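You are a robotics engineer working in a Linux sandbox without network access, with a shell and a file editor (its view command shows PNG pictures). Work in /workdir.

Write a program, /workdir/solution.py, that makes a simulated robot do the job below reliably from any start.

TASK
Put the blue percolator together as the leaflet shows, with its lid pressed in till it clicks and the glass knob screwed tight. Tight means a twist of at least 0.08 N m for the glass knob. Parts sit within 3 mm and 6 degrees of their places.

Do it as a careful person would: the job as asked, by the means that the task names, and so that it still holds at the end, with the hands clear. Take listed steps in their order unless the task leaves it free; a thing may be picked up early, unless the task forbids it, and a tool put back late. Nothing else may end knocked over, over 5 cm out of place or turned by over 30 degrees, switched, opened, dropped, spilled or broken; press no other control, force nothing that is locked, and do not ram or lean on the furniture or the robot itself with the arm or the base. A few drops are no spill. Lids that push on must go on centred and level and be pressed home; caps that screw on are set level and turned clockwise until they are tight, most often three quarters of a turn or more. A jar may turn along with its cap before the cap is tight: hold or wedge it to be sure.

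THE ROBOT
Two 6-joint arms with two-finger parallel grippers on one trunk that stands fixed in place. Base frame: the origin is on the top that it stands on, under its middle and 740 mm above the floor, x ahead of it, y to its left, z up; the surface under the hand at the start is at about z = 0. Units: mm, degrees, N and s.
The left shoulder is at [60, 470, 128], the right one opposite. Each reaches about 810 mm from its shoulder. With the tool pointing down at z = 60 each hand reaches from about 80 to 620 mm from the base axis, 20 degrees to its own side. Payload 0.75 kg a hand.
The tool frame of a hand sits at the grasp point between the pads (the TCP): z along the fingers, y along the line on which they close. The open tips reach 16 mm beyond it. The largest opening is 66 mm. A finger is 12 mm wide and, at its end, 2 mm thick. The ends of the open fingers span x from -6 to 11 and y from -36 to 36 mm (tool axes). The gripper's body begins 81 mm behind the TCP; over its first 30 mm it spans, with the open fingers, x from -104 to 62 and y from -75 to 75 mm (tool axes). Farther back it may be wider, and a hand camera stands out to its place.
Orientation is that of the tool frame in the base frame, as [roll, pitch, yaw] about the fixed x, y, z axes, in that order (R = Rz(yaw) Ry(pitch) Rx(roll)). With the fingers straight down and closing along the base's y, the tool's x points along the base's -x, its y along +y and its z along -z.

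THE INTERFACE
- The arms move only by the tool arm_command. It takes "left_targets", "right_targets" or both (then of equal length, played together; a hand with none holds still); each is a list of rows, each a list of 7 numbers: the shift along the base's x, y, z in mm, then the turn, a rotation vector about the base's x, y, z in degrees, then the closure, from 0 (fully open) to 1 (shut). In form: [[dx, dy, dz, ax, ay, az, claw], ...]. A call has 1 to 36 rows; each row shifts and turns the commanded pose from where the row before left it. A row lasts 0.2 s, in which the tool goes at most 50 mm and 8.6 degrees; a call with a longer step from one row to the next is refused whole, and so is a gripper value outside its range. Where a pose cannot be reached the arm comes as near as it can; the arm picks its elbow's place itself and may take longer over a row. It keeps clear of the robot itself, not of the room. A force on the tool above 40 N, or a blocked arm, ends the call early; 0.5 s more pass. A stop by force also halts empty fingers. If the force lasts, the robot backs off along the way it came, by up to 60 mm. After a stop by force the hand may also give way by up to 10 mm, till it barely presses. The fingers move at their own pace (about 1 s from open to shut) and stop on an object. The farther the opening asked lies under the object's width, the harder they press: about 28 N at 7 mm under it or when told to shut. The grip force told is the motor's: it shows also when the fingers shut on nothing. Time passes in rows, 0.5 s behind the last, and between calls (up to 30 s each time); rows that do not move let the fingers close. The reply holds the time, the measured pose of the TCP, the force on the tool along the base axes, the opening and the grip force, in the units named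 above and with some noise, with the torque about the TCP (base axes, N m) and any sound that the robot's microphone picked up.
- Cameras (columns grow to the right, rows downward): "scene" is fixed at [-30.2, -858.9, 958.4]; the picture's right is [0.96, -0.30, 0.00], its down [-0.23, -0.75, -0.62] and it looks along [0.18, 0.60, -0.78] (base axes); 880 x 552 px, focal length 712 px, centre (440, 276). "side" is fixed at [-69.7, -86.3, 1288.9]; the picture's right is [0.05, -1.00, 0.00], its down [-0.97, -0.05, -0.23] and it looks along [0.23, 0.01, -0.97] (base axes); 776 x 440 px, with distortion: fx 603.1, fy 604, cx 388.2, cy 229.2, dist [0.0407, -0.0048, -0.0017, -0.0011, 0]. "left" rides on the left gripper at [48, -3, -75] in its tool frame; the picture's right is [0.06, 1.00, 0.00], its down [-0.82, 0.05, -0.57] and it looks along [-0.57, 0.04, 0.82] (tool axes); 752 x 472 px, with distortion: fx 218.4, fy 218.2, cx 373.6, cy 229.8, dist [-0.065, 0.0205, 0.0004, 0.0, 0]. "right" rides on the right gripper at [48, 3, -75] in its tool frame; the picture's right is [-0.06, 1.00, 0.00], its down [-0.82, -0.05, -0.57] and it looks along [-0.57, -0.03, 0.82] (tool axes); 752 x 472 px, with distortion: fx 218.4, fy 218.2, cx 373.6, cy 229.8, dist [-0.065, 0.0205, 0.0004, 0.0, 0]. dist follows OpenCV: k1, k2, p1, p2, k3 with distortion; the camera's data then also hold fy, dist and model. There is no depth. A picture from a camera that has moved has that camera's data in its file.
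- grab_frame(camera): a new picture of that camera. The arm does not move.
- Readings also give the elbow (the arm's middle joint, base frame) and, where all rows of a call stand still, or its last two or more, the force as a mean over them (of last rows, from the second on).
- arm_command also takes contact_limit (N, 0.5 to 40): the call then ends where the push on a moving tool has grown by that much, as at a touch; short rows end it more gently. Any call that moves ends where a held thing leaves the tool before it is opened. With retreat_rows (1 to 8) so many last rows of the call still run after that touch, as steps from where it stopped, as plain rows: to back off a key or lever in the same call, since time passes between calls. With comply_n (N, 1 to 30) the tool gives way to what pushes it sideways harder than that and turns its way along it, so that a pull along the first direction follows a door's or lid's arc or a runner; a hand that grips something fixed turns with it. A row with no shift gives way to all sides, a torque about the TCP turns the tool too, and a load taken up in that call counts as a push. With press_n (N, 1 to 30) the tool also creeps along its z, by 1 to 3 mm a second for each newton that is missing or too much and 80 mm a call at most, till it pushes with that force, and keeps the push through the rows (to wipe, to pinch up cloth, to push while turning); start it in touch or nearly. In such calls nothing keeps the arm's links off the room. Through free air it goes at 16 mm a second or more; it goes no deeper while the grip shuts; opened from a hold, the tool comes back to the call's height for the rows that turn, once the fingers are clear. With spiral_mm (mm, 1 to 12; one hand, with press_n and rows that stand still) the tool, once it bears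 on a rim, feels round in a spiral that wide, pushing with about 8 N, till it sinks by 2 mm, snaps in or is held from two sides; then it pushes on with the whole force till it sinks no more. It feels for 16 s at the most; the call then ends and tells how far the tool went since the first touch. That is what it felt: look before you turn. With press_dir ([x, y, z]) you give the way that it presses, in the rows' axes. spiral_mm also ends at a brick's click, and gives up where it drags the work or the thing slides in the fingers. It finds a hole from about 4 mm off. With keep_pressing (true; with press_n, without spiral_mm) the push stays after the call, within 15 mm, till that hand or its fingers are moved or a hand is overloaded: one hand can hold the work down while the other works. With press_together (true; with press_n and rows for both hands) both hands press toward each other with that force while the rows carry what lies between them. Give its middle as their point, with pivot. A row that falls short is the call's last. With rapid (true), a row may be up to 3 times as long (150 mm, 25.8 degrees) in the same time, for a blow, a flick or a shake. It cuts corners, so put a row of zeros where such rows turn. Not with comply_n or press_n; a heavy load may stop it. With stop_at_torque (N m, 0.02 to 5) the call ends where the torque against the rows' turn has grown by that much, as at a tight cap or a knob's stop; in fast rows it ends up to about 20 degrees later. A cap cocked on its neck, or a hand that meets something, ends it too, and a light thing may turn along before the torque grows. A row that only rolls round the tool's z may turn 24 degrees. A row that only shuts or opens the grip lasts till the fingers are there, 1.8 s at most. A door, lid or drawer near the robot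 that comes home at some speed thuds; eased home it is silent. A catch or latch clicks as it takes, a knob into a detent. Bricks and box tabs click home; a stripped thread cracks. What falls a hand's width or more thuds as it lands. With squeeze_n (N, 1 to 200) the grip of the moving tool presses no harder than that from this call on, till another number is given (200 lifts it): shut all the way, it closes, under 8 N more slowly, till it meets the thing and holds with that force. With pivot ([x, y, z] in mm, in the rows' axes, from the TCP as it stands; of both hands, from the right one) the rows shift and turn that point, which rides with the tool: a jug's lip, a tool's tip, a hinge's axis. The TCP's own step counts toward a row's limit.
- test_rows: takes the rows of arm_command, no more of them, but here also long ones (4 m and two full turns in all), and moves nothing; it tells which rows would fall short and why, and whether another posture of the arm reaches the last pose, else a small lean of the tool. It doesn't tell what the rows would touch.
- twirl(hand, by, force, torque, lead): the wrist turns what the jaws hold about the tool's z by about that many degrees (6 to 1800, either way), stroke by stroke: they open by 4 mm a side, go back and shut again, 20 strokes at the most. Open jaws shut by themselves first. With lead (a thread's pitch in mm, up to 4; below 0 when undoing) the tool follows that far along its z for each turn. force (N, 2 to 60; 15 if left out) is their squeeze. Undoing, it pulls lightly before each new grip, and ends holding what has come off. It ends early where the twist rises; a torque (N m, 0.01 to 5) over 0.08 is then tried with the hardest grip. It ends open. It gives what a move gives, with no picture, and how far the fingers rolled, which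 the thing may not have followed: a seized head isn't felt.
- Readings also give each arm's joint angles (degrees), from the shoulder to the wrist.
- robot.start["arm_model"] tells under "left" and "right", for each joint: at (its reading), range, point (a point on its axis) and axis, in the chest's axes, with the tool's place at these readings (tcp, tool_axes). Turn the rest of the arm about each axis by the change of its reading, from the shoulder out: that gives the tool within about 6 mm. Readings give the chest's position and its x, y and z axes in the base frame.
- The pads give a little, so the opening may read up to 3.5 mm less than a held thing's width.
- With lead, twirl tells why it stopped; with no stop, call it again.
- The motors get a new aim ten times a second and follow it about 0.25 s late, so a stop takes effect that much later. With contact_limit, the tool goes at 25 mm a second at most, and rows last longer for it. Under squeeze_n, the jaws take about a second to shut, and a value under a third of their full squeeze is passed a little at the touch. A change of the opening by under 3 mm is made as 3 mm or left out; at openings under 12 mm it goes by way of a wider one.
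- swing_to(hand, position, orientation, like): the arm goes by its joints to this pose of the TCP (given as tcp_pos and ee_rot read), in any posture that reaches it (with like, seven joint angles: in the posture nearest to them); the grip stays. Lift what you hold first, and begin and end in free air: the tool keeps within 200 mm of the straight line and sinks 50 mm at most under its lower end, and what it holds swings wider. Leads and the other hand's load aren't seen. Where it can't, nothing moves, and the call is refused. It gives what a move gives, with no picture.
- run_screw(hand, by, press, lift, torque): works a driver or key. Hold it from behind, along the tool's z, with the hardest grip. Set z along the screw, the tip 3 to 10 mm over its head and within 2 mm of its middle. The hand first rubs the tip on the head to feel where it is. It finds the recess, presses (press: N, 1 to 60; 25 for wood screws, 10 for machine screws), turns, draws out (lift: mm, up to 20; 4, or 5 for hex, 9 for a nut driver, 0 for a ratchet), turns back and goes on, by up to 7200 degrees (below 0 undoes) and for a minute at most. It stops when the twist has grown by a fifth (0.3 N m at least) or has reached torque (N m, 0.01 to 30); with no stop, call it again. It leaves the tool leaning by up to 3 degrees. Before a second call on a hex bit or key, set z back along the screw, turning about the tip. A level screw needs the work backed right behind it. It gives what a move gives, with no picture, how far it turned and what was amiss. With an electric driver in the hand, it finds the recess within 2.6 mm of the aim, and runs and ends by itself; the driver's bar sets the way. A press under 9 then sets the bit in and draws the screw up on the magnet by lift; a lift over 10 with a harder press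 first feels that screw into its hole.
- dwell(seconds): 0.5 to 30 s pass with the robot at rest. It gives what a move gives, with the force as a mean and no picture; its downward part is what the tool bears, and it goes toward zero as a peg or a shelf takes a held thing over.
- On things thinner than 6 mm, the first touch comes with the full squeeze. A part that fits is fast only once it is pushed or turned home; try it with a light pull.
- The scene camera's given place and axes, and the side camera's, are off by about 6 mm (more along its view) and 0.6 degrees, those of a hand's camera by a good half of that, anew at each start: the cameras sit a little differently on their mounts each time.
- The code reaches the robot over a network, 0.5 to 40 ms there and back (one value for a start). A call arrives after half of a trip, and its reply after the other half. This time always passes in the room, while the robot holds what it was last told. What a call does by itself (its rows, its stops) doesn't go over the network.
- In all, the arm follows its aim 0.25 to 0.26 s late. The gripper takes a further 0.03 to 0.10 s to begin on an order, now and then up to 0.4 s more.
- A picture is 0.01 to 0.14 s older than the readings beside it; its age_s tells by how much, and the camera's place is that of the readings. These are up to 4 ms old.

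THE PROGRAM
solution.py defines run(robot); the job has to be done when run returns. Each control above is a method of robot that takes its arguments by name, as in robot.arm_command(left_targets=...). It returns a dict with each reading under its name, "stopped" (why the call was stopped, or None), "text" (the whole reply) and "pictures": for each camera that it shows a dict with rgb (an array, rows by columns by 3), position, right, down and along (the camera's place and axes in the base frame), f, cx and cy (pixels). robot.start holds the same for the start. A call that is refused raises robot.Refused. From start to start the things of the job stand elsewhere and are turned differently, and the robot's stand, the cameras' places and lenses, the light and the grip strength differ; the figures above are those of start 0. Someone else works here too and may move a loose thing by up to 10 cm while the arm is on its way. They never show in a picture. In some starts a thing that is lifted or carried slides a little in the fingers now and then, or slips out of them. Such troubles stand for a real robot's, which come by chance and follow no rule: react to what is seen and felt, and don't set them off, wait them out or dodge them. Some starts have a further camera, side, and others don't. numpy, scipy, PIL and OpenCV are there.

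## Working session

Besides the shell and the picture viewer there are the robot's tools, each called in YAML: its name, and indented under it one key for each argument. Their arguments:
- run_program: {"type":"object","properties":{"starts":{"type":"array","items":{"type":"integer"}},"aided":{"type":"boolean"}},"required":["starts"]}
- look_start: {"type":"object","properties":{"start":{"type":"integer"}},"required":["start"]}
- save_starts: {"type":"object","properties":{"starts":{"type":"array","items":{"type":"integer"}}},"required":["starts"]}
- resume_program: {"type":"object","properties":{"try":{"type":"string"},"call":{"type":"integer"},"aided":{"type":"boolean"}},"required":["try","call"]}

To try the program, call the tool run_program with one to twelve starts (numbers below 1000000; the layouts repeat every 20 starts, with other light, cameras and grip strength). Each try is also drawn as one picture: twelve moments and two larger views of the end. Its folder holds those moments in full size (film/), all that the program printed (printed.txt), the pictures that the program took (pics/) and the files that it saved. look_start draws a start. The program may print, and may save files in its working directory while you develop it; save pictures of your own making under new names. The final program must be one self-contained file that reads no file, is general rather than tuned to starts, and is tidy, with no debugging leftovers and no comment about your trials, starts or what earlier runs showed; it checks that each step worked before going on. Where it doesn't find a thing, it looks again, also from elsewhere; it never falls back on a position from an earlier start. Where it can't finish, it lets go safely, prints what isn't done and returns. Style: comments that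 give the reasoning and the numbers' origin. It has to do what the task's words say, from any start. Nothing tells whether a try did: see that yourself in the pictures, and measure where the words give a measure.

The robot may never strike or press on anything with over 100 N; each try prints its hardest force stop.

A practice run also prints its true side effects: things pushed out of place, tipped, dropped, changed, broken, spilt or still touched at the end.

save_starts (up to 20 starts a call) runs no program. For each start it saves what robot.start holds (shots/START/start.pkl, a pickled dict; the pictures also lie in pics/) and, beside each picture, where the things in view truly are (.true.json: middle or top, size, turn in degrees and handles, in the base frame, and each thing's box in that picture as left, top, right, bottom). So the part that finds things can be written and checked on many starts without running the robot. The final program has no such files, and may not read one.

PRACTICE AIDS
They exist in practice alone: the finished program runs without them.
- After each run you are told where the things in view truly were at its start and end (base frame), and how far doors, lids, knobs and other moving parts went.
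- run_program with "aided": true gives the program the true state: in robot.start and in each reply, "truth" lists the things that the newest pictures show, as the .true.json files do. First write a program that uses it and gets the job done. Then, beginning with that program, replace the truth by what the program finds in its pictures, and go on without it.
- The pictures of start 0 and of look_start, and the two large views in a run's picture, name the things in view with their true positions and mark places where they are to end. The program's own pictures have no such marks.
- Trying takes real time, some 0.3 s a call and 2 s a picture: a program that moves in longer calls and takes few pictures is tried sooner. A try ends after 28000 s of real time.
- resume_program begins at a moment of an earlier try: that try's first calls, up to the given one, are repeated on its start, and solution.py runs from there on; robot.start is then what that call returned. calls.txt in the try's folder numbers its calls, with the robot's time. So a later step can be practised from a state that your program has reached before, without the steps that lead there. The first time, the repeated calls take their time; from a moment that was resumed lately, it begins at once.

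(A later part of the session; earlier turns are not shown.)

```bash
cd /workdir && cat src/a_base.py src/b_vision.py
```

```text
"""Puts the blue percolator together: stem, basket, spreader plate, lid, glass knob.

The bores of basket and plate clear the stem by about half a millimetre, while the arms'
readings are off by millimetres and degrees. So every picture of a hand camera is matched
with the outlines of the round parts, and one Kalman filter learns from the matches both
where the parts are and how each arm's readings err. All moves are aimed with what it learnt.

Units: mm, degrees, N. A pose is a 4 x 4 matrix, in the base frame unless said otherwise.
"""
import itertools
from collections import namedtuple

import cv2
import numpy as np


class Setback(Exception):
    """A step went wrong in a way that may be put right."""


class Failed(Exception):
    """The job can't be finished."""


# ---------------------------------------------------------------- geometry

UP = np.array([0.0, 0.0, 1.0])
norm = np.linalg.norm


def turn(v):
    """The matrix of a rotation vector."""
    return cv2.Rodrigues(np.radians(np.array(v, float)))[0]


def turn_of(R):
    """The rotation vector of a matrix (cv2.Rodrigues rounds small turns to zero)."""
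    v = np.array([R[2, 1] - R[1, 2], R[0, 2] - R[2, 0], R[1, 0] - R[0, 1]]) / 2
    sin, cos = norm(v), (np.trace(R) - 1) / 2
    if cos < -0.99:
        return np.degrees(cv2.Rodrigues(np.ascontiguousarray(R))[0].ravel())
    return np.degrees(v * (np.arctan2(sin, cos) / sin if sin > 1e-12 else 1.0))


def pose(place=(0, 0, 0), R=None):
    T = np.eye(4)
    T[:3, 3] = place
    if R is not None:
        T[:3, :3] = R
    return T


def nudged(T, d):
    """T shifted by d[:3] and turned about its own origin by d[3:], both in the outer axes."""
    return pose(T[:3, 3] + d[:3], turn(d[3:]) @ T[:3, :3])


def gap_between(A, B):
    """The d for which nudged(A, d) is B."""
    return np.r_[B[:3, 3] - A[:3, 3], turn_of(B[:3, :3] @ A[:3, :3].T)]


def shifted(T, x=0.0, y=0.0, z=0.0):
    return pose(T[:3, 3] + [x, y, z], T[:3, :3])


def inverse(T):
    return pose(-T[:3, 3] @ T[:3, :3], T[:3, :3].T)


def carried(T, points):
    return np.asarray(points, float) @ T[:3, :3].T + T[:3, 3]


def way(heading):
    return np.array([np.cos(np.radians(heading)), np.sin(np.radians(heading)), 0.0])


def heading_of(v):
    return float(np.degrees(np.arctan2(v[1], v[0])))


def lean_of(T):
    """How far the z axis of T is from pointing up."""
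    return float(np.degrees(np.arccos(np.clip(T[2, 2], -1, 1))))


def downward(heading, tilt=0.0):
    """The tool pointing down, its camera looking along heading; tilt swings the fingers ahead."""
    return turn([0, 0, heading]) @ turn([0, -tilt, 0]) @ np.diag([-1.0, 1.0, -1.0])


def nearest_rotation(M):
    u, _, v = np.linalg.svd(M)
    return u @ v


# ---------------------------------------------------------------- the parts

class Shape:
    """A part that is round about its z axis, with its foot at z = 0.

    profile: its section as (r, z) corners; rings: the corners that show as sharp edges;
    flanks: stretches of the section whose silhouette shows. Of glass, only the silhouette does.
    """

    def __init__(self, profile, rings, flanks=(), glass=False):
        self.profile = np.array(profile, float)
        self.rings, self.flanks, self.glass = rings, flanks, glass
        self.radius, self.height = self.profile.max(0)

    def outline(self, eye):
        """Points and tangents of the edges that are seen from eye (all in the part's frame)."""
        points, tangents = [], []
        for r, z in self.rings:
            a = np.linspace(0, 2 * np.pi, int(20 + 1.4 * r), endpoint=False)
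            points.append(np.c_[r * np.cos(a), r * np.sin(a), np.full(len(a), z)])
            tangents.append(np.c_[-np.sin(a), np.cos(a), np.zeros(len(a))])
        for (r0, z0), (r1, z1) in self.flanks:
            slope = (r1 - r0) / (z1 - z0)
            grazing = (r0 + slope * (eye[2] - z0)) / max(np.hypot(eye[0], eye[1]), 1e-6)
            z = np.linspace(z0, z1, int(4 + (z1 - z0) / 5))[1:-1]
            r = r0 + slope * (z - z0)
            for sign in (1, -1) if abs(grazing) < 0.97 else ():
                a = np.arctan2(eye[1], eye[0]) + sign * np.arccos(grazing)
                points.append(np.c_[r * np.cos(a), r * np.sin(a), z])
                tangents.append(np.tile([slope * np.cos(a), slope * np.sin(a), 1], (len(z), 1)))
        points, tangents = np.vstack(points), np.vstack(tangents)
        seen = ~self.hides(points, eye)
        if self.glass:
            seen &= ~self.hides(points, 2 * points - eye)
        return points[seen], tangents[seen]

    def hides(self, points, eye, swell=-0.05):
        """Which points lie behind this part's surface, taken swell mm wider, as seen from eye."""
        length = norm(eye - points, axis=1)
        x, y, z = points.T
        dx, dy, dz = (eye - points).T / length
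        hit = np.zeros(len(points), bool)
        with np.errstate(divide="ignore", invalid="ignore"):
            for (r0, z0), (r1, z1) in zip(self.profile, self.profile[1:]):
                if z0 == z1:
                    t = (z0 - z) / dz
                    r = np.hypot(x + t * dx, y + t * dy)
                    hit |= (t > 0.8) & (t < length) & (r > min(r0, r1)) & (r < max(r0, r1) + swell)
                    continue
                slope = (r1 - r0) / (z1 - z0)
                r, dr = r0 + swell + slope * (z - z0), slope * dz
                a, b, c = dx * dx + dy * dy - dr * dr, x * dx + y * dy - r * dr, x * x + y * y - r * r
                root = np.sqrt(b * b - a * c)
                for t in ((-b - root) / a, (-b + root) / a):
                    hit |= (t > 0.8) & (t < length) & ((z + t * dz - z0) * (z + t * dz - z1) < 0)
        return hit


# Overall sizes are the parts' own; the other figures were measured in close pictures.
SHAPES = {
    "pot": Shape([(0, 0), (55, 0), (55, 4), (47.5, 135), (43.8, 135), (51, 4), (0, 4)],
                 [(55, 4), (47.6, 135), (43.8, 135)], [((55, 4), (47.5, 128))]),
    "stem": Shape([(0, 0), (25.2, 0), (25.2, 3.6), (4.2, 16), (4.2, 69), (9, 69), (9, 72.2), (4.2, 72.2),
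                   (4.2, 131), (2.2, 135), (0, 135)],
                  [(25.2, 3.6), (9, 72.2), (4.2, 131), (2.2, 135)], [((4.2, 18), (4.2, 68)), ((4.2, 76), (4.2, 131))]),
    "basket": Shape([(4.8, 0), (30, 0), (30, 44.6), (29, 45), (27.4, 45), (27.4, 2), (7.5, 2), (7.5, 40),
                     (4.8, 40), (4.8, 0)],
                    [(30, 0), (30, 44.6), (27.4, 45), (7.5, 40), (4.8, 40)], [((30, 0), (30, 44))]),
    "plate": Shape([(4.7, 0), (27, 0), (27, 5.5), (30.9, 5.5), (30.9, 7.4), (9.9, 7.8), (9.9, 18.2),
                    (4.7, 18.2), (4.7, 0)],
                   [(30.9, 7.4), (9.9, 7.8), (9.9, 18.2), (4.7, 18.2)]),
    "lid": Shape([(0, 0), (43.3, 0), (43.3, 6), (48.4, 6), (48.4, 7.8), (16.9, 20), (16.9, 28),
                  (11.75, 28), (11.75, 18)],
                 [(48.4, 7.8), (16.9, 28), (11.75, 28)]),
    "knob": Shape([(0, 0), (10.5, 0), (10.5, 7), (16.5, 10), (16.5, 20), (10, 30), (0, 30)],
                  [(10.5, 0), (16.5, 10), (16.5, 20), (10, 30)],
                  [((16.5, 10), (16.5, 20)), ((16.5, 20), (10, 30))], glass=True),
}


class Fingers:
    """The two fingers in the tool frame, measured in the hand cameras' pictures."""

    # Straight edges of one finger's silhouette: from, to, number of points. y counts from the pad.
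    EDGES = [((5.0, 0.0, 16.55), (0.6, -0.05, 16.5), 5),
             ((-2.05, 0.28, 13.0), (-23.6, 6.25, -46.1), 24),
             ((9.56, 3.54, 13.1), (14.9, 14.9, -13.6), 16)]
    # Corners of two hulls that cover a finger in the picture: its blade and its root.
    HULLS = [[(10.3, 0, 16.5), (-0.8, 0, 16.5), (9, 2.5, 16.5), (-27, 7, -53), (19, 24, -34),
              (20, 5, -40), (-20, 24, -60)],
             [(24, 5, -38), (22, 30, -37), (22, 90, -37), (30, 90, -70), (-27, 7, -53), (-5, 7, -90),
              (-5, 90, -90)]]

    def __init__(self, gap):
        self.sides = [lambda p, s=s: (np.array(p, float) + [0, gap / 2, 0]) * [1, s, 1] for s in (1, -1)]

    def outline(self, eye):
        lines = [(side(a), side(b), n) for side in self.sides for a, b, n in self.EDGES]
        return (np.vstack([np.linspace(a, b, n) for a, b, n in lines]),
                np.vstack([np.tile(b - a, (n, 1)) for a, b, n in lines]))

    def hulls(self):
        return [side(hull) for side in self.sides for hull in self.HULLS]


# ---------------------------------------------------------------- the arms' kinematics

# From robot.start["arm_model"]: the shoulders, the elbow's offset and the links' lengths.
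SHOULDER = {"left": np.array([60.0, 470.0, 128.0]), "right": np.array([60.0, -470.0, 128.0])}
ELBOW_OFFSET, UPPER_ARM, FOREARM, HAND = 59.55, 300.0, 300.0, 199.8

# What the readings miss, as standard deviations: the joints' zeros (the wrist's err most), the
# shoulder's place and tilt, three link lengths, three sags, the camera's place and turn on its mount.
ARM_ERRORS = np.array([1.0, 1.0, 1.2, 2.5, 1.8, 2.5, 2.0, 2.0, 2.0, 0.6, 0.6, 1.0, 1.0, 0.8,
                       0.5, 0.4, 0.3, 3.5, 3.0, 4.0, 0.3, 0.3, 0.3])
MOUNT = slice(17, 23)


def joints_for(side, tool):
    """The six joint angles, elbow up, that put the tool there."""
    wrist = tool[:3, 3] - HAND * tool[:3, 2] - SHOULDER[side]
    upper, span = np.hypot(ELBOW_OFFSET, UPPER_ARM), norm(wrist)
    crook = np.arctan2(ELBOW_OFFSET, UPPER_ARM)
    bend = np.arccos(np.clip((span**2 - upper**2 - FOREARM**2) / (2 * upper * FOREARM), -1, 1))
    rise = np.arccos(np.clip((span**2 + upper**2 - FOREARM**2) / (2 * span * upper), -1, 1))
    q = np.degrees([np.arctan2(wrist[1], wrist[0]),
                    np.arctan2(np.hypot(*wrist[:2]), wrist[2]) - rise - crook, bend + crook])
    M = (turn([0, 0, q[0]]) @ turn([0, q[1] + q[2], 0])).T @ tool[:3, :3]
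    return np.r_[q, np.degrees([np.arctan2(M[1, 2], M[0, 2]), np.arccos(np.clip(M[2, 2], -1, 1)),
                                np.arctan2(M[2, 1], -M[2, 0])])]


def tool_at(side, q, e=np.zeros(len(ARM_ERRORS))):
    """The tool's pose at joint angles q, for an arm with the errors e."""
    upper, fore, hand = np.sin(np.radians([q[1] + 11, q[1] + q[2], q[1] + q[2] + q[4]]))
    q = q + e[:6] + [0, e[14] * (upper + fore), e[15] * fore, 0, e[16] * hand, 0]
    R = turn([e[9], e[10], 0]) @ turn([0, 0, q[0]]) @ turn([0, q[1], 0])
    place = SHOULDER[side] + e[6:9] + R @ [ELBOW_OFFSET, 0, UPPER_ARM + e[11]]
    R = R @ turn([0, q[2], 0])
    place = place + R[:, 2] * (FOREARM + e[12])
    R = R @ turn([0, 0, q[3]]) @ turn([0, q[4], 0]) @ turn([0, 0, q[5]])
    return pose(place + R[:, 2] * (HAND + e[13]), R)


def in_reach(side, tool, spare=0.0):
    """Whether the arm gets there, short of full stretch and some degrees inside its joints' ranges."""
    q = joints_for(side, tool)
    span = norm(tool[:3, 3] - HAND * tool[:3, 2] - SHOULDER[side])
    return (span < 598 - spare and abs(q[0]) < 165 and -95 < q[1] < 66 and q[2] < 170
            and abs(q[3]) < 80 and 15 < q[4] < 121 and abs(q[5]) < 160)


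def read_pose(reply, side):
    roll, pitch, yaw = reply[side + "_ee_rot"]
    return pose(reply[side + "_tcp_pos"], turn([0, 0, yaw]) @ turn([0, pitch, 0]) @ turn([roll, 0, 0]))


# ---------------------------------------------------------------- pictures

def camera_pose(picture):
    axes = np.array([picture["right"], picture["down"], picture["along"]], float).T
    return pose(picture["position"], nearest_rotation(axes))


def edge_field(image, floor):
    """Edge strength (0 to 1) and direction at each pixel, as the cosine and sine of twice its angle.

    Doubling the angle makes light-to-dark and dark-to-light alike, which polished metal needs,
    and lets clutter average to nothing. Slopes under floor count little.
    """
    gx = cv2.Sobel(image, cv2.CV_32F, 1, 0, scale=1 / 8)
    gy = cv2.Sobel(image, cv2.CV_32F, 0, 1, scale=1 / 8)
    xx, yy, xy = (cv2.transform(g, np.ones((1, 3))) for g in (gx * gx, gy * gy, gx * gy))
    scale = floor**2 + cv2.dilate(xx + yy, np.ones((3, 3)))
    return cv2.merge([(xx - yy) / scale, 2 * xy / scale])


def sample(image, pixels, how=cv2.INTER_LINEAR):
    return cv2.remap(image, np.asarray(pixels, np.float32), None, how)


class Shot:
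    """A picture of a hand camera, with the arm's joint angles and the fingers' gap."""

    def __init__(self, picture, side, mount, gap):
        self.side, self.mount, self.gap = side, mount, gap
        self.rgb = np.asarray(picture["rgb"])[..., :3]
        self.focus = np.array([picture["f"], picture.get("fy", picture["f"])], float)
        self.middle = np.array([picture["cx"], picture["cy"]], float)
        self.lens = np.array(picture.get("dist", np.zeros(5)), float)
        self.joints = joints_for(side, camera_pose(picture) @ inverse(mount))
        # The root evens out the grain between the pot's dark inside and the bright table.
        self.image = cv2.GaussianBlur(np.sqrt(self.rgb.astype(np.float32) + 4), (0, 0), 0.6)
        slopes = norm(self.image[:170:3, 2::3] - self.image[:170:3, :-2:3], axis=2) / 2
        self.floor = max(0.1, 2.5 * float(np.median(slopes)))
        self.edges = edge_field(self.image, self.floor)
        self.free = np.ones(self.rgb.shape[:2], np.uint8)

    def pixels(self, points):
        """Where points of the camera's frame show; those behind it land outside the picture."""
        x, y = (points[..., i] / np.maximum(points[..., 2], 1e-3) for i in (0, 1))
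        k1, k2, p1, p2, k3 = self.lens
        r = np.minimum(x * x + y * y, 6.0)
        gain = 1 + r * (k1 + r * (k2 + r * k3))
        bent = [x * gain + 2 * p1 * x * y + p2 * (r + 2 * x * x),
                y * gain + 2 * p2 * x * y + p1 * (r + 2 * y * y)]
        return np.clip(np.stack(bent, -1) * self.focus + self.middle, -3000, 3000)

    def cover(self, corners, margin=3):
        """Marks the picture of a convex body (corners in the camera's frame) as of no use."""
        a, b = np.triu_indices(len(corners), 1)
        points = np.linspace(corners[a], corners[b], 12).reshape(-1, 3)
        points = points[points[:, 2] > 0.3 * norm(points[:, :2], axis=1)]
        if len(points) > 2:
            hull = cv2.convexHull(np.round(self.pixels(points)).astype(np.int32))
            cv2.fillConvexPoly(self.free, hull, 0)
            cv2.polylines(self.free, [hull], True, 0, 2 * margin)

    def is_free(self, pixels):
        return sample(self.free, pixels.reshape(-1, 1, 2), cv2.INTER_NEAREST).ravel() > 0


class Match:
    """An outline fitted to a picture.

    The part is expected at `seen_at` (camera frame) nudged by `mean`, with covariance `spread`.
    The result is the nudge `shift`, its covariance `cov`, the `share` of the outline that
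    lies on an edge of the picture, the `count` of outline points that were in view, and
    the `reach` in pixels over which it had to be sought.
    """

    def __init__(self, shot, shape, seen_at, mean, spread, in_view, start=None):
        self.shot, self.shape, self.seen_at, self.in_view = shot, shape, seen_at, in_view
        self.mean, self.spread, self.firmness = mean, spread, np.linalg.inv(spread)
        self.shift, self.cov, self.share, self.count, self.worth = mean, spread, 0.0, 0, -np.inf
        self.surprise, self.reach = 0.0, 0.0
        for shift in self.search() if start is None else [start]:
            self.refine(shift)

    @property
    def pose(self):
        return nudged(self.seen_at, self.shift)

    @property
    def whole(self):
        """How much of the outline was in view."""
        return self.count / max(len(self.shape.outline(inverse(self.pose)[:3, 3])[0]), 1)

    def project(self, shift):
        """The outline's pixels, their normals, and how the pixels move with the nudge."""
        T = nudged(self.seen_at, shift)
        points, tangents = self.shape.outline(inverse(T)[:3, 3])
        points, tangents = carried(T, points), tangents @ T[:3, :3].T
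        pixels = self.shot.pixels(points)
        keep = self.in_view(points, pixels)
        points, tangents, pixels = points[keep], tangents[keep], pixels[keep]
        slope = np.stack([self.shot.pixels(points + d) - pixels for d in 0.01 * np.eye(3)], -1) / 0.01
        along = np.einsum("nij,nj->ni", slope, tangents)
        normals = along[:, ::-1] * [-1, 1] / np.maximum(norm(along, axis=1), 1e-9)[:, None]
        swing = np.stack([np.cross(axis, points - T[:3, 3]) for axis in np.radians(np.eye(3))], -1)
        return pixels, normals, np.concatenate([slope, slope @ swing], -1)

    def search(self):
        """Starts for refine: random nudges, in narrowing rounds on ever sharper edge fields."""
        pixels, _, slope = self.project(self.mean)
        if len(pixels) < 12:
            return []
        root = np.linalg.cholesky(self.spread)
        reach = self.reach = np.sqrt(((slope @ root) ** 2).sum((1, 2)).mean())
        dice = np.random.default_rng(0)
        starts, width = [self.mean], 1.4
        while reach * width > 0.8:
            blur = max(0.6, reach * width / 9)
            field = cv2.GaussianBlur(self.shot.edges, (0, 0), blur)
            found = []
            for start in starts:
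                pixels, normals, moves = self.project(start)
                if len(pixels) < 12:
                    continue
                steps = dice.normal(size=(2400 // len(starts), 6)) @ root.T * width
                steps[0] = 0
                values = sample(field, pixels + np.einsum("nij,kj->kni", moves, steps, optimize=True))
                doubled = np.c_[normals[:, 0] ** 2 - normals[:, 1] ** 2, 2 * normals.prod(1)]
                off = start + steps - self.mean
                cost = ((off @ self.firmness) * off).sum(1)
                scores = (values * doubled).sum(2).mean(1) * (1 - np.minimum(cost / 150, 0.5))
                found += [(scores[k], start + steps[k]) for k in np.argsort(-scores)[:30]]
            # Rival starts are kept apart, since a rim's inner edge also fits its outer one.
            starts = []
            for _, shift in sorted(found, key=lambda f: -f[0]):
                if len(starts) < 4 and all(np.sqrt(((slope @ (shift - s)) ** 2).sum(1).mean()) > 2.5 * blur
                                           for s in starts):
                    starts.append(shift)
            width /= 2.5
            if not starts:
                break
        return starts

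    def offsets(self, pixels, normals, window):
        """Along each normal, the offset of the likeliest edge in the window, and its weight."""
        steps = np.arange(-window - 1.5, window + 1.6, 0.5)
        lines = pixels[:, None] + steps[:, None] * normals[:, None]
        tangents = 0.8 * normals[:, None, ::-1] * [-1, 1]
        values = sum(sample(self.shot.image, lines + k * tangents, cv2.INTER_CUBIC) for k in (-1, 0, 1)) / 3
        rise = norm(values[:, 2:] - values[:, :-2], axis=2)
        left, mid, right = rise[:, :-2], rise[:, 1:-1], rise[:, 2:]
        place = steps[2:-2] + 0.25 * (left - right) / np.minimum(left - 2 * mid + right, -1e-6)
        strength = mid**2 / (mid**2 + (2 * self.shot.floor) ** 2) * ((mid > left) & (mid >= right))
        best = (strength * np.exp(-np.minimum((place / window) ** 2, 20) * 1.5)).argmax(1)
        rows = np.arange(len(pixels))
        return np.clip(place[rows, best], -9, 9), strength[rows, best]

    def refine(self, shift):
        """Robust least squares on the edges' offsets; keeps the result if it is the best so far."""
        for window in (3.0, 2.0, 2.0, 1.5, 1.5, 1.5):
            pixels, normals, slope = self.project(shift)
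            if len(pixels) < 12:
                return
            offsets, strength = self.offsets(pixels, normals, window)
            rows = np.einsum("ni,nij->nj", normals, slope)
            # Neighbours on an edge err alike, so all count as 25 free points good to 0.3 px.
            weight = strength / (1 + (3.5 * offsets / window) ** 2) * min(1, 25 / len(pixels)) / 0.3**2
            cov = np.linalg.inv(self.firmness + (rows.T * weight) @ rows)
            shift = shift + cov @ (rows.T @ (weight * offsets) - self.firmness @ (shift - self.mean))
        doubled = np.c_[normals[:, 0] ** 2 - normals[:, 1] ** 2, 2 * normals.prod(1)]
        aligned = (sample(self.shot.edges, pixels[:, None])[:, 0] * doubled).sum(1)
        share = float(np.mean(np.exp(-(offsets / 0.9) ** 2) * np.clip(aligned / 0.6, 0, 1) * (strength > 0)))
        surprise = float((shift - self.mean) @ self.firmness @ (shift - self.mean))
        if share - surprise / 250 > self.worth:
            self.shift, self.cov, self.share, self.count = shift, cov, share, len(pixels)
            self.surprise, self.worth = surprise, share - surprise / 250


def edge_bias(shape, T):
    """The covariance of the nudge by which blur and glare shift a whole outline alike, by about 0.4 px.

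    That misleads most about the distance of a small, far part, which only its size tells.
    """
    middle = carried(T, UP * shape.height / 2)
    far = norm(middle)
    ray, size = middle / far, max(shape.radius, shape.height / 2)
    slip = BIAS * far / 218  # in mm at the part; 218 px is the focal length
    cov = np.diag([slip] * 3 + [np.degrees(slip / size)] * 3) ** 2
    cov[:3, :3] += np.outer(ray, ray) * (slip * far / size) ** 2
    lever = np.eye(6)
    lever[:3, 3:] = np.radians(np.cross(np.eye(3), T[:3, 3] - middle).T)
    return lever @ cov @ lever.T


BIAS = 0.4


# ---------------------------------------------------------------- what the robot believes

class World:
    """One Kalman filter over both arms' errors and the poses of the parts.

    A part's six numbers nudge its `anchor`: a pose in the base frame, or in the tool frame
    of its `holder`.
    """

    def __init__(self):
        sizes = {"left": len(ARM_ERRORS), "right": len(ARM_ERRORS), **dict.fromkeys(SHAPES, 6)}
        ends = np.cumsum(list(sizes.values()))
        self.slots = {name: np.arange(end - sizes[name], end) for name, end in zip(sizes, ends)}
        self.x = np.zeros(ends[-1])
        self.P = np.diag(np.r_[ARM_ERRORS, ARM_ERRORS, np.ones(6 * len(SHAPES))] ** 2)
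        self.anchor, self.holder = {}, {}
        self.leaflet, self.handles = None, range(0, 360, 20)

    def put(self, name, T, sd, holder=None, on=None):
        """Starts a part's estimate anew at T; if it is on another part, it shares that one's errors."""
        slot = self.slots[name]
        self.x[slot], self.P[slot], self.P[:, slot] = 0, 0, 0
        if on:
            self.P[slot] = self.P[self.slots[on]]
            self.P[:, slot] = self.P[:, self.slots[on]]
        self.P[slot, slot] += np.square(sd)
        self.anchor[name], self.holder[name] = T, holder

    def doubt(self, names, sd):
        """Widens the estimate of parts that may have moved together."""
        for a, b in itertools.product(names, repeat=2):
            self.P[self.slots[a], self.slots[b]] += np.square(sd)

    def forget(self, name):
        self.anchor.pop(name, None)
        self.holder.pop(name, None)

    def where(self, name, x=None):
        """A part's pose, in the tool frame if it is held."""
        return nudged(self.anchor[name], (self.x if x is None else x)[self.slots[name]])

    def true_tool(self, side, read):
        return tool_at(side, joints_for(side, read), self.x[self.slots[side]])

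    def reading_for(self, side, tool):
        """What the arm reads when its tool truly is at this pose."""
        read = tool
        for _ in range(4):
            read = nudged(read, gap_between(self.true_tool(side, read), tool))
        return read

    def seen_from(self, shot, name=None, x=None):
        """A part's pose in the camera's frame; "tool" gives the tool's, no name the base's."""
        x = self.x if x is None else x
        errors = x[self.slots[shot.side]]
        T = inverse(nudged(shot.mount, errors[MOUNT]))
        if name == "tool":
            return T
        if self.holder.get(name) != shot.side:
            T = T @ inverse(tool_at(shot.side, shot.joints, errors))
        return T if name is None else T @ self.where(name, x)

    def mask_fingers(self, shot):
        shot.free[:] = 1
        shot.free[:4] = shot.free[:, :4] = shot.free[:, -4:] = 0
        shot.free[405:] = 0  # the gripper's body fills the rows below
        for hull in Fingers(shot.gap).hulls():
            shot.cover(carried(self.seen_from(shot, "tool"), hull))

    def unhidden(self, shot, name):
        """A test of points (camera frame) for being hidden by the fingers or by another part."""
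        others = [(SHAPES[n], inverse(self.seen_from(shot, n))) for n in self.anchor
                  if n != name and self.holder[n] in (None, shot.side)]

        def in_view(points, pixels):
            keep = shot.is_free(pixels) if len(points) else np.zeros(0, bool)
            for shape, T in others:
                near = carried(T, points)
                # Only a part whose bounding ball some ray meets is worth the full test.
                ray = (near - T[:3, 3]) / norm(points, axis=1)[:, None]
                miss = norm(np.cross(ray, UP * shape.height / 2 - T[:3, 3]), axis=1)
                if (miss < np.hypot(shape.radius, shape.height / 2) + 2).any():
                    keep &= ~(shape.hides(near, T[:3, 3], 1.0) | shape.hides(near, T[:3, 3], -1.0))
            return keep
        return in_view

    def match(self, shot, name, last=None):
        """Fits a part ("tool": the fingers) to a shot, from the pose `last` if one is known.

        Nothing is learnt until `accept`.
        """
        if name == "tool":
            shape, in_view = Fingers(shot.gap), lambda points, pixels: np.ones(len(points), bool)
        else:
            shape, in_view = SHAPES[name], self.unhidden(shot, name)
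        used = np.r_[self.slots[shot.side], self.slots.get(name, [])].astype(int)
        # The readings' own noise and what the error model leaves over, as a nudge of the camera.
        noise = np.diag([0.03] * 3 + [0.01] * 3 if name == "tool" or self.holder[name]
                        else [0.18] * 3 + [0.05] * 3) ** 2
        x, reach = self.x, 0.0
        for _ in range(3):
            T = self.seen_from(shot, name, x)
            A = np.zeros((6, len(x)))
            for i in used:
                A[:, i] = gap_between(T, self.seen_from(shot, name, x + 0.01 * (np.arange(len(x)) == i))) / 0.01
            lever = np.eye(6)
            lever[:3, 3:] = np.radians(np.cross(np.eye(3), T[:3, 3]).T)
            spread = A @ self.P @ A.T + lever @ noise @ lever.T + (0 if name == "tool" else edge_bias(shape, T))
            found = Match(shot, shape, T, A @ (self.x - x), spread, in_view,
                          None if last is None else gap_between(T, last))
            gain = self.P @ A.T @ found.firmness
            x = self.x + gain @ (found.shift - found.mean)
            last, reach = found.pose, max(reach, found.reach)
            # The error model is linear only over small corrections: after a large one, once more.
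            if found.count == 0 or (norm(found.shift[:3]) < 3 and norm(found.shift[3:]) < 1):
                break
        found.x, found.P, found.reach = x, self.P - gain @ (spread - found.cov) @ gain.T, reach
        return found

    def accept(self, found):
        self.x, self.P = found.x, (found.P + found.P.T) / 2
```

```bash
cd /workdir && cat src/c_arm.py src/d_plan.py
```

```text
# ---------------------------------------------------------------- moving an arm

OPEN = 66.0
STIFFNESS = 1.7  # N for each millimetre that the aim lies below what the tool bears on


class Arm:
    """Moves one tool to true poses, making up for the arm's errors and for its joints' friction.

    The rows move the `aim`; when the tool comes from above, it trails the aim by `lead`.
    `drag` is the upward force that friction alone shows while the tool sinks.
    """

    def __init__(self, robot, side, world):
        self.robot, self.side, self.world = robot, side, world
        self.mounts = [inverse(read_pose(robot.start, side)) @ camera_pose(robot.start["pictures"][side])]
        self.sounds = []
        self.take(robot.start)
        self.aim, self.lead, self.drag, self.claw = self.read, np.zeros(6), 0.0, 1 - self.gap / OPEN

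    def take(self, reply):
        self.read, self.gap = read_pose(reply, self.side), reply[self.side + "_finger_gap"]
        self.force, self.torque = reply[self.side + "_ft_force"][2], reply[self.side + "_wrist_torque"][2]
        self.sounds.append(str(reply.get("heard", "")))

    @property
    def tool(self):
        """The tool's true pose, as far as it is known."""
        return self.world.true_tool(self.side, self.read)

    def send(self, aims, **options):
        """Takes the aim through these poses, in rows just inside their limits."""
        rows = []
        for last, this in zip([self.aim] + aims, aims):
            step = gap_between(last, this)
            count = int(max(norm(step[:3]) / 45, norm(step[3:]) / 8.4)) + 1
            rows += [[*map(float, step / count), float(self.claw)]] * count
        for first in range(0, len(rows), 36):
            reply = self.robot.arm_command(**{self.side + "_targets": rows[first:first + 36]}, **options)
            self.take(reply)
            if reply["stopped"]:
                self.aim = nudged(self.read, self.lead)
                raise Setback("the %s arm stopped: %s" % (self.side, reply["stopped"]))
        self.aim = aims[-1]

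    def grip(self, gap):
        """Sets the fingers; 0 shuts them on a part with the full squeeze."""
        self.claw = 1 - min(gap, OPEN) / OPEN
        self.send([self.aim] * 3)

    def follow(self, tools):
        """A long move through these true poses, the last of which lies below the one before."""
        self.send([nudged(self.world.reading_for(self.side, T), self.lead) for T in tools])
        self.lead += 0.5 * (gap_between(self.read, self.aim) - self.lead)

    def move(self, tools):
        """A short move, counted from where the aim is: friction may leave it short, but never too long."""
        self.send([nudged(self.aim, gap_between(self.read, self.world.reading_for(self.side, T))) for T in tools])

    def rise(self, height):
        """Straight up; a second push makes up for what turning the friction round took."""
        goal = shifted(self.tool, z=height)
        for _ in range(3):
            left = goal[2, 3] - self.tool[2, 3]
            if left > 4:
                self.move([shifted(goal, z=-z) for z in np.linspace(left, 0, int(left / 15) + 2)[1:]])

    def miss(self, goal, point):
        """From where this point of the tool is to where it should be."""
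        return carried(goal, point) - carried(self.tool, point)

    def push_aim(self, shift, twist, point):
        """Shifts the aim, and turns it about this point of the tool."""
        lever = self.aim[:3, :3] @ point
        self.send([nudged(self.aim, np.r_[shift + lever - turn(twist) @ lever, twist])])

    def sideways(self, miss, within):
        """The correction of a level miss. Outward and across, different joints stick, so each is
        left alone once it is near enough, and else gets at least 0.5 mm, to get through the backlash."""
        out = way(joints_for(self.side, self.read)[0])
        parts = [(axis, miss @ axis) for axis in (out, np.cross(UP, out))]
        return sum((axis * np.sign(m) * np.clip(0.8 * abs(m), 0.5, 6) for axis, m in parts if abs(m) > within),
                   np.zeros(3))

    def approach(self, goal, point, within):
        """Sinks through free air to the goal, which shows the drag, and there corrects until this
        point of the tool is near its place and the tool's lean is right."""
        self.drag = 3.0
        for _ in range(40):
            miss, twist = self.miss(goal, point), gap_between(self.tool, goal)[3:]
            shift = self.sideways(miss, within) + UP * max(0.8 * miss[2], -4) * (not -1.2 < miss[2] < 2.5)
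            twist *= 0.8 * (abs(twist) > [0.7, 0.7, 3])
            if not shift.any() and not twist.any():
                return
            self.push_aim(shift, twist, point)
            self.drag = max(self.drag, self.force)
        if norm(self.miss(goal, point)[:2]) > within + 1 or abs(self.miss(goal, point)[2]) > 4:
            raise Setback("the %s hand doesn't get to its place" % self.side)

    def lower(self, goal, point, step, within, force=4.5, until=lambda: False):
        """Sinks toward the goal in steps, staying over it. False if something bore this force first."""
        waited, travel = 0, 40 - self.miss(goal, point)[2]
        while (left := -self.miss(goal, point)[2]) > 0.7 and not until():
            miss = self.miss(goal, point)
            waited = waited + 1 if norm(miss[:2]) > 2 * within + 0.2 and waited < 4 else 0
            sink = 0.0 if waited else min(step, max(0.8 * left, 1.0))
            self.push_aim(self.sideways(miss, within) - UP * sink, np.zeros(3), point)
            travel -= sink
            # Readings over 40 N would stop the arm.
            if self.force > min(self.drag + force, 36) or travel < 0:
                return False
            if left + self.miss(goal, point)[2] > 0.8 * step:  # it sank freely: the drag follows the posture
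                self.drag += np.clip(self.force - self.drag, -0.2, 0.5)
        return True

    def ease(self):
        """Takes back the push, so that the hand doesn't drop when the fingers open."""
        self.send([shifted(self.aim, z=max(0.0, self.force - self.drag) / STIFFNESS)])

    def shoot(self):
        """A picture of the hand's camera, taken at rest."""
        self.send([self.aim])
        picture = self.robot.grab_frame(camera=self.side)["pictures"][self.side]
        # Where the readings put the camera on the tool is noisy by 0.1 mm; the mean is not.
        self.mounts.append(inverse(self.read) @ camera_pose(picture))
        mean = np.mean(self.mounts, axis=0)
        return Shot(picture, self.side, pose(mean[:3, 3], nearest_rotation(mean[:3, :3])), self.gap)


# ---------------------------------------------------------------- finding a way

TIP = np.array([4.5, 0.0, 16.5])  # the middle between the fingertips' ends, tool frame
PARK = {side: pose([300, place[1], 330], downward(0)) for side, place in SHOULDER.items()}


def hand_points(gap):
    """Points on the hand, tool frame: the fingers, the box that the task gives, the wrist."""
    fingers = [(x, side * (gap / 2 + y), z) for side in (1, -1) for x, y, z in
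               [(0, 2, 16), (10, 2, 16), (-6, 3, 0), (12, 9, 0), (-13, 5, -20), (16, 18, -20),
                (-22, 7, -45), (22, 28, -40), (-27, 25, -65), (28, 30, -65)]]
    body = [(x, y, z) for x in np.linspace(-104, 62, 8) for y in np.linspace(-75, 75, 7)
            for z in (-81, -125) if z == -81 or x in (-104, 62) or abs(y) == 75]
    wrist = [(*(45 * way(a)[:2]), z) for a in range(0, 360, 45) for z in (-160, -200, -235)]
    return np.array(fingers + body + wrist + [(60, -20, -62), (60, 20, -62)], float)


def part_points(name, T):
    """Points on a part that stands at T."""
    corners = [(r, z) for r, z in SHAPES[name].profile if r > 0.6 * SHAPES[name].radius]
    return carried(T, [(*(r * way(a)[:2]), z) for r, z in corners for a in range(0, 360, 30)])


class Room:
    """What is in the way: upright cylinders, rods, and the leaflet on its stand."""

    def __init__(self, world, but=()):
        # The camera mast and the arms' bases, measured in pictures.
        self.posts = [(0, 0, 50, 45), (0, 0, 35, 100)]
        for x, y, _ in SHOULDER.values():
            self.posts += [(x, y, 105, 20), (x, y, 60, 165), (x - 130, y, 75, 70)]
        self.rods = [(np.array([0, 0, 90.0]), np.array([-160, 0, 560.0]), 22)]
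        self.leaflet = world.leaflet
        for name in world.anchor:
            if name in but or world.holder[name]:
                continue
            T, shape = world.where(name), SHAPES[name]
            if name == "stem":
                self.rods.append((T[:3, 3], carried(T, UP * shape.height), 12))
            top = carried(T, UP * (16 if name == "stem" else shape.height))[2]
            self.posts.append((T[0, 3], T[1, 3], shape.radius, top))
            if name == "pot":  # handle and spout stand out to 98 mm; all round, while their side is unknown
                for heading in world.handles:
                    self.posts += [(*(T[:2, 3] + r * way(heading)[:2]), 14, top) for r in (66, 87)]

    def clearance(self, points):
        """The distance of each point from the nearest thing."""
        x, y, z = np.moveaxis(points, -1, 0)
        room = []
        for px, py, radius, top in self.posts:
            out, over = np.hypot(x - px, y - py) - radius, z - top
            room.append(np.where((out > 0) & (over > 0), np.hypot(out, over), np.maximum(out, over)))
        for a, b, radius in self.rods:
            along = np.clip((points - a) @ (b - a) / norm(b - a) ** 2, 0, 1)
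            room.append(norm(points - a - along[..., None] * (b - a), axis=-1) - radius)
        if self.leaflet is not None:
            u, v, w = np.moveaxis(carried(inverse(self.leaflet), points), -1, 0)
            room.append(np.max([abs(u) - 210, 0.454 * w - 0.891 * (v + 96), w - 265,
                                0.21 * w + 0.978 * (v - 96)], axis=0))
        return np.min(room, axis=0)

    def around(self, tools, points):
        """The least clearance of these points of the tool, at each of its poses."""
        return self.clearance(np.array([carried(T, points) for T in tools])).min(1)


def polar(side, tool):
    """A tool pose as bearing and distance from the shoulder, height, heading off the bearing, and the rest."""
    out = tool[:3, 3] - SHOULDER[side]
    bearing, heading = heading_of(out), heading_of(tool[:3, 1]) - 90
    return np.r_[bearing, norm(out[:2]), tool[2, 3], (heading - bearing + 180) % 360 - 180,
                 turn_of(turn([0, 0, -heading]) @ tool[:3, :3] @ downward(0))]


def from_polar(side, p):
    return pose([*(SHOULDER[side] + p[1] * way(p[0]))[:2], p[2]],
                turn([0, 0, p[0] + p[3]]) @ turn(p[4:]) @ downward(0))


def within_reach(side, p):
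    """The pose p, drawn in or pushed out until the arm reaches it."""
    for change in range(0, 200, 8):
        tool = from_polar(side, p + np.eye(7)[1] * (-change if p[1] > 300 else change))
        if in_reach(side, tool):
            break
    return tool


def route(side, start, goal, room, points):
    """The best of some ways up, round the shoulder and down: short, and 40 mm clear if it can be."""
    a, b = polar(side, start), polar(side, shifted(goal, z=15))
    far = max(norm(goal[:3, 3] - start[:3, 3]) / 30, abs(b[0] + b[3] - a[0] - a[3]) / 8, 1)
    low, ways = max(a[2], b[2]), []
    for height in [low] + [z for z in (130, 180, 230, 290, 340) if z > low + 20]:
        for bulge in (0, -70, 70, -140):
            steps = [a + np.eye(7)[2] * rise for rise in np.arange(30, height - a[2] + 15, 30)]
            for t in np.linspace(0, 1, int(far) + 2)[1:]:
                p = a + t * (b - a)
                steps.append(np.r_[p[0], p[1] + bulge * np.sin(np.pi * t), height, p[3:]])
            steps += [b + np.eye(7)[2] * rise for rise in np.arange(30, height - b[2] - 15, 30)[::-1]]
            tools = [within_reach(side, p) for p in steps] + [goal]
            clear = room.around(tools, points)
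            length = norm(np.diff([T[:3, 3] for T in [start] + tools], axis=0), axis=1).sum()
            ways.append((length + (np.maximum(0, 40 - clear) ** 2).sum(), clear.min(), tools))
            if clear.min() > 40:
                break
        if clear.min() > 40:
            break
    _, least, tools = min(ways, key=lambda w: w[0])
    if least < min(0, room.around([start, goal], points).min()) - 3:
        raise Setback("no clear way for the %s hand" % side)
    return tools


# How each part is taken: the fingertips' height on it, the gap that then reads, the opening (the
# basket is taken by its inner tube), the most that the tool may tilt before a finger fouls the
# part or the pot, how far aside it is held for a look past it, and its foot's height in the pot.
Grip = namedtuple("Grip", "tip width opening tilt aside seat")
GRIPS = {"stem": Grip(122, 7.6, 36, 24, 0, 4), "basket": Grip(29.5, 13.6, 25, 12, 42, 76),
         "plate": Grip(10.5, 19.0, 44, 18, 42, 116), "lid": Grip(22.5, 33.2, 58, 18, 45, 129),
         "knob": Grip(14, 31.8, 60, 18, 32, 155.5)}
MOUTH = {"stem": ("pot", 135), "basket": ("stem", 135), "plate": ("stem", 135), "lid": ("pot", 135),
         "knob": ("lid", 28)}  # the part that each goes into or over, and the height on it
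HOVER, NEAR = 65, 15  # heights of the fingertips over a part's top, for the two looks before a grasp


def hold_for(name, tilt):
    """A part's pose in the tool frame once it is grasped; a tilt dips one corner of the fingertips."""
    R = downward(0, tilt)
    return inverse(pose((GRIPS[name].tip + 5 * abs(np.sin(np.radians(tilt)))) * UP - R @ TIP, R))


def tool_for(hold, place, heading):
    """The tool's pose at which a part, held so, stands upright at this place."""
    R = downward(heading)
    axis = R @ hold[:3, 2]
    across = np.cross(axis, UP)
    R = turn(across / max(norm(across), 1e-9) * np.degrees(np.arctan2(norm(across), axis[2]))) @ R
    return pose(place - R @ hold[:3, 3], R)


def clearance_at(room, side, name, hold, place, heading, stops):
    """The hand's least clearance with the part at these (up, ahead) from the place; -1 out of reach."""
    tools = [tool_for(hold, place + up * UP + ahead * way(heading), heading) for up, ahead in stops]
    if not all(in_reach(side, T, spare=6) for T in tools):
        return -1.0
    return room.around(tools, hand_points(GRIPS[name].opening)).min()


def stance(room, side, name, hold, place, stops):
    """The cost and the heading of the best stance at a place: facing outward, and 25 mm clear."""
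    best, out = (np.inf, None), place - SHOULDER[side]
    for off in sorted(range(-135, 136, 15), key=abs) if norm(out[:2]) < 660 else ():
        if abs(off) / 12 < best[0]:
            clear = clearance_at(room, side, name, hold, place, heading_of(out) + off, stops)
            cost = abs(off) / 12 + max(0, 25 - clear) ** 2 / 6
            if clear > 3 and cost < best[0]:
                best = (cost, heading_of(out) + off)
    return best


def stance_on_top(room, side, name, hold, place):
    """The stance for taking a part from the top, or for putting it there."""
    over = SHAPES[name].height - GRIPS[name].tip
    return stance(room, side, name, hold, place, [(0, 0), (over + NEAR, 0), (over + HOVER, 0)])


def knob_stroke(room, side, hold, place):
    """The longest run of headings, clockwise, through which the hand can turn the knob at this place."""
    bearing, runs = heading_of(place - SHOULDER[side]), [[]]
    for off in range(150, -151, -10):
        if clearance_at(room, side, "knob", hold, place, bearing + off, [(-8, 0), (30, 0)]) > 12:
            runs[-1].append(bearing + off)
        else:
            runs.append([])
    return max(runs, key=len)


def stance_at_pot(world, side, name, hold):
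    """The stance for putting a part in. The knob's is the start of a stroke, with the tool upright."""
    room = Room(world, but=["pot"] + [n for n in world.anchor if world.where(n)[2, 3] > 2])
    base, height = MOUTH[name]
    mouth = carried(world.where(base), height * UP)
    if name == "knob":
        stroke = knob_stroke(room, side, hold, mouth)
        return (8 - len(stroke) / 4, stroke[0]) if len(stroke) > 7 and hold[2, 2] < -0.99 else (np.inf, None)
    return stance(room, side, name, hold, mouth, [(28, GRIPS[name].aside), (GRIPS[name].seat - mouth[2], 0)])


def free_spots(room, name):
    """Places well inside the top's edges where a part can stand with room round it."""
    spots = np.array([(x, y, 0.0) for x in range(-40, 461, 30) for y in range(-330, 331, 30)])
    return spots[room.clearance(spots + 3 * UP) > SHAPES[name].radius + 35]


def plan(world, name):
    """The arm and the tilt to take a part with, and where to put it down (None: in the pot).

    Often no arm reaches both the part and the pot; then it goes by way of the top between the arms.
    """
    room, most = Room(world, but=[name]), GRIPS[name].tilt
    means = list(itertools.product(SHOULDER, (0, most / 2, most, -most / 2, -most)))
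    holds = [hold_for(name, tilt) for _, tilt in means]
    leg = np.array([25 + abs(tilt) for _, tilt in means])  # the cost of carrying the part once

    def costs(place):
        return np.array([stance_on_top(room, side, name, hold, place)[0] for (side, _), hold in zip(means, holds)])
    first = costs(world.where(name)[:3, 3]) + leg
    last = np.array([stance_at_pot(world, side, name, hold)[0] for (side, _), hold in zip(means, holds)])
    best = (min(first + last), means[np.argmin(first + last)], None)
    if best[0] > 2 * min(leg):
        spots = free_spots(room, name)
        table = np.array([costs(spot) for spot in spots])
        onward = (table + leg + last).min(1)
        onward = np.minimum(onward, (table + leg + (table + onward[:, None]).min(0)).min(1))
        # Of equally good spots, the one with the most room.
        total = first + table + (onward + 100 / room.clearance(spots + 3 * UP))[:, None]
        spot, how = np.unravel_index(total.argmin(), total.shape)
        if total.min() < best[0]:
            best = (total.min(), means[how], spots[spot])
    if not np.isfinite(best[0]):
        raise Failed("no arm can bring the %s to the pot" % name)
    return *best[1], best[2]
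```

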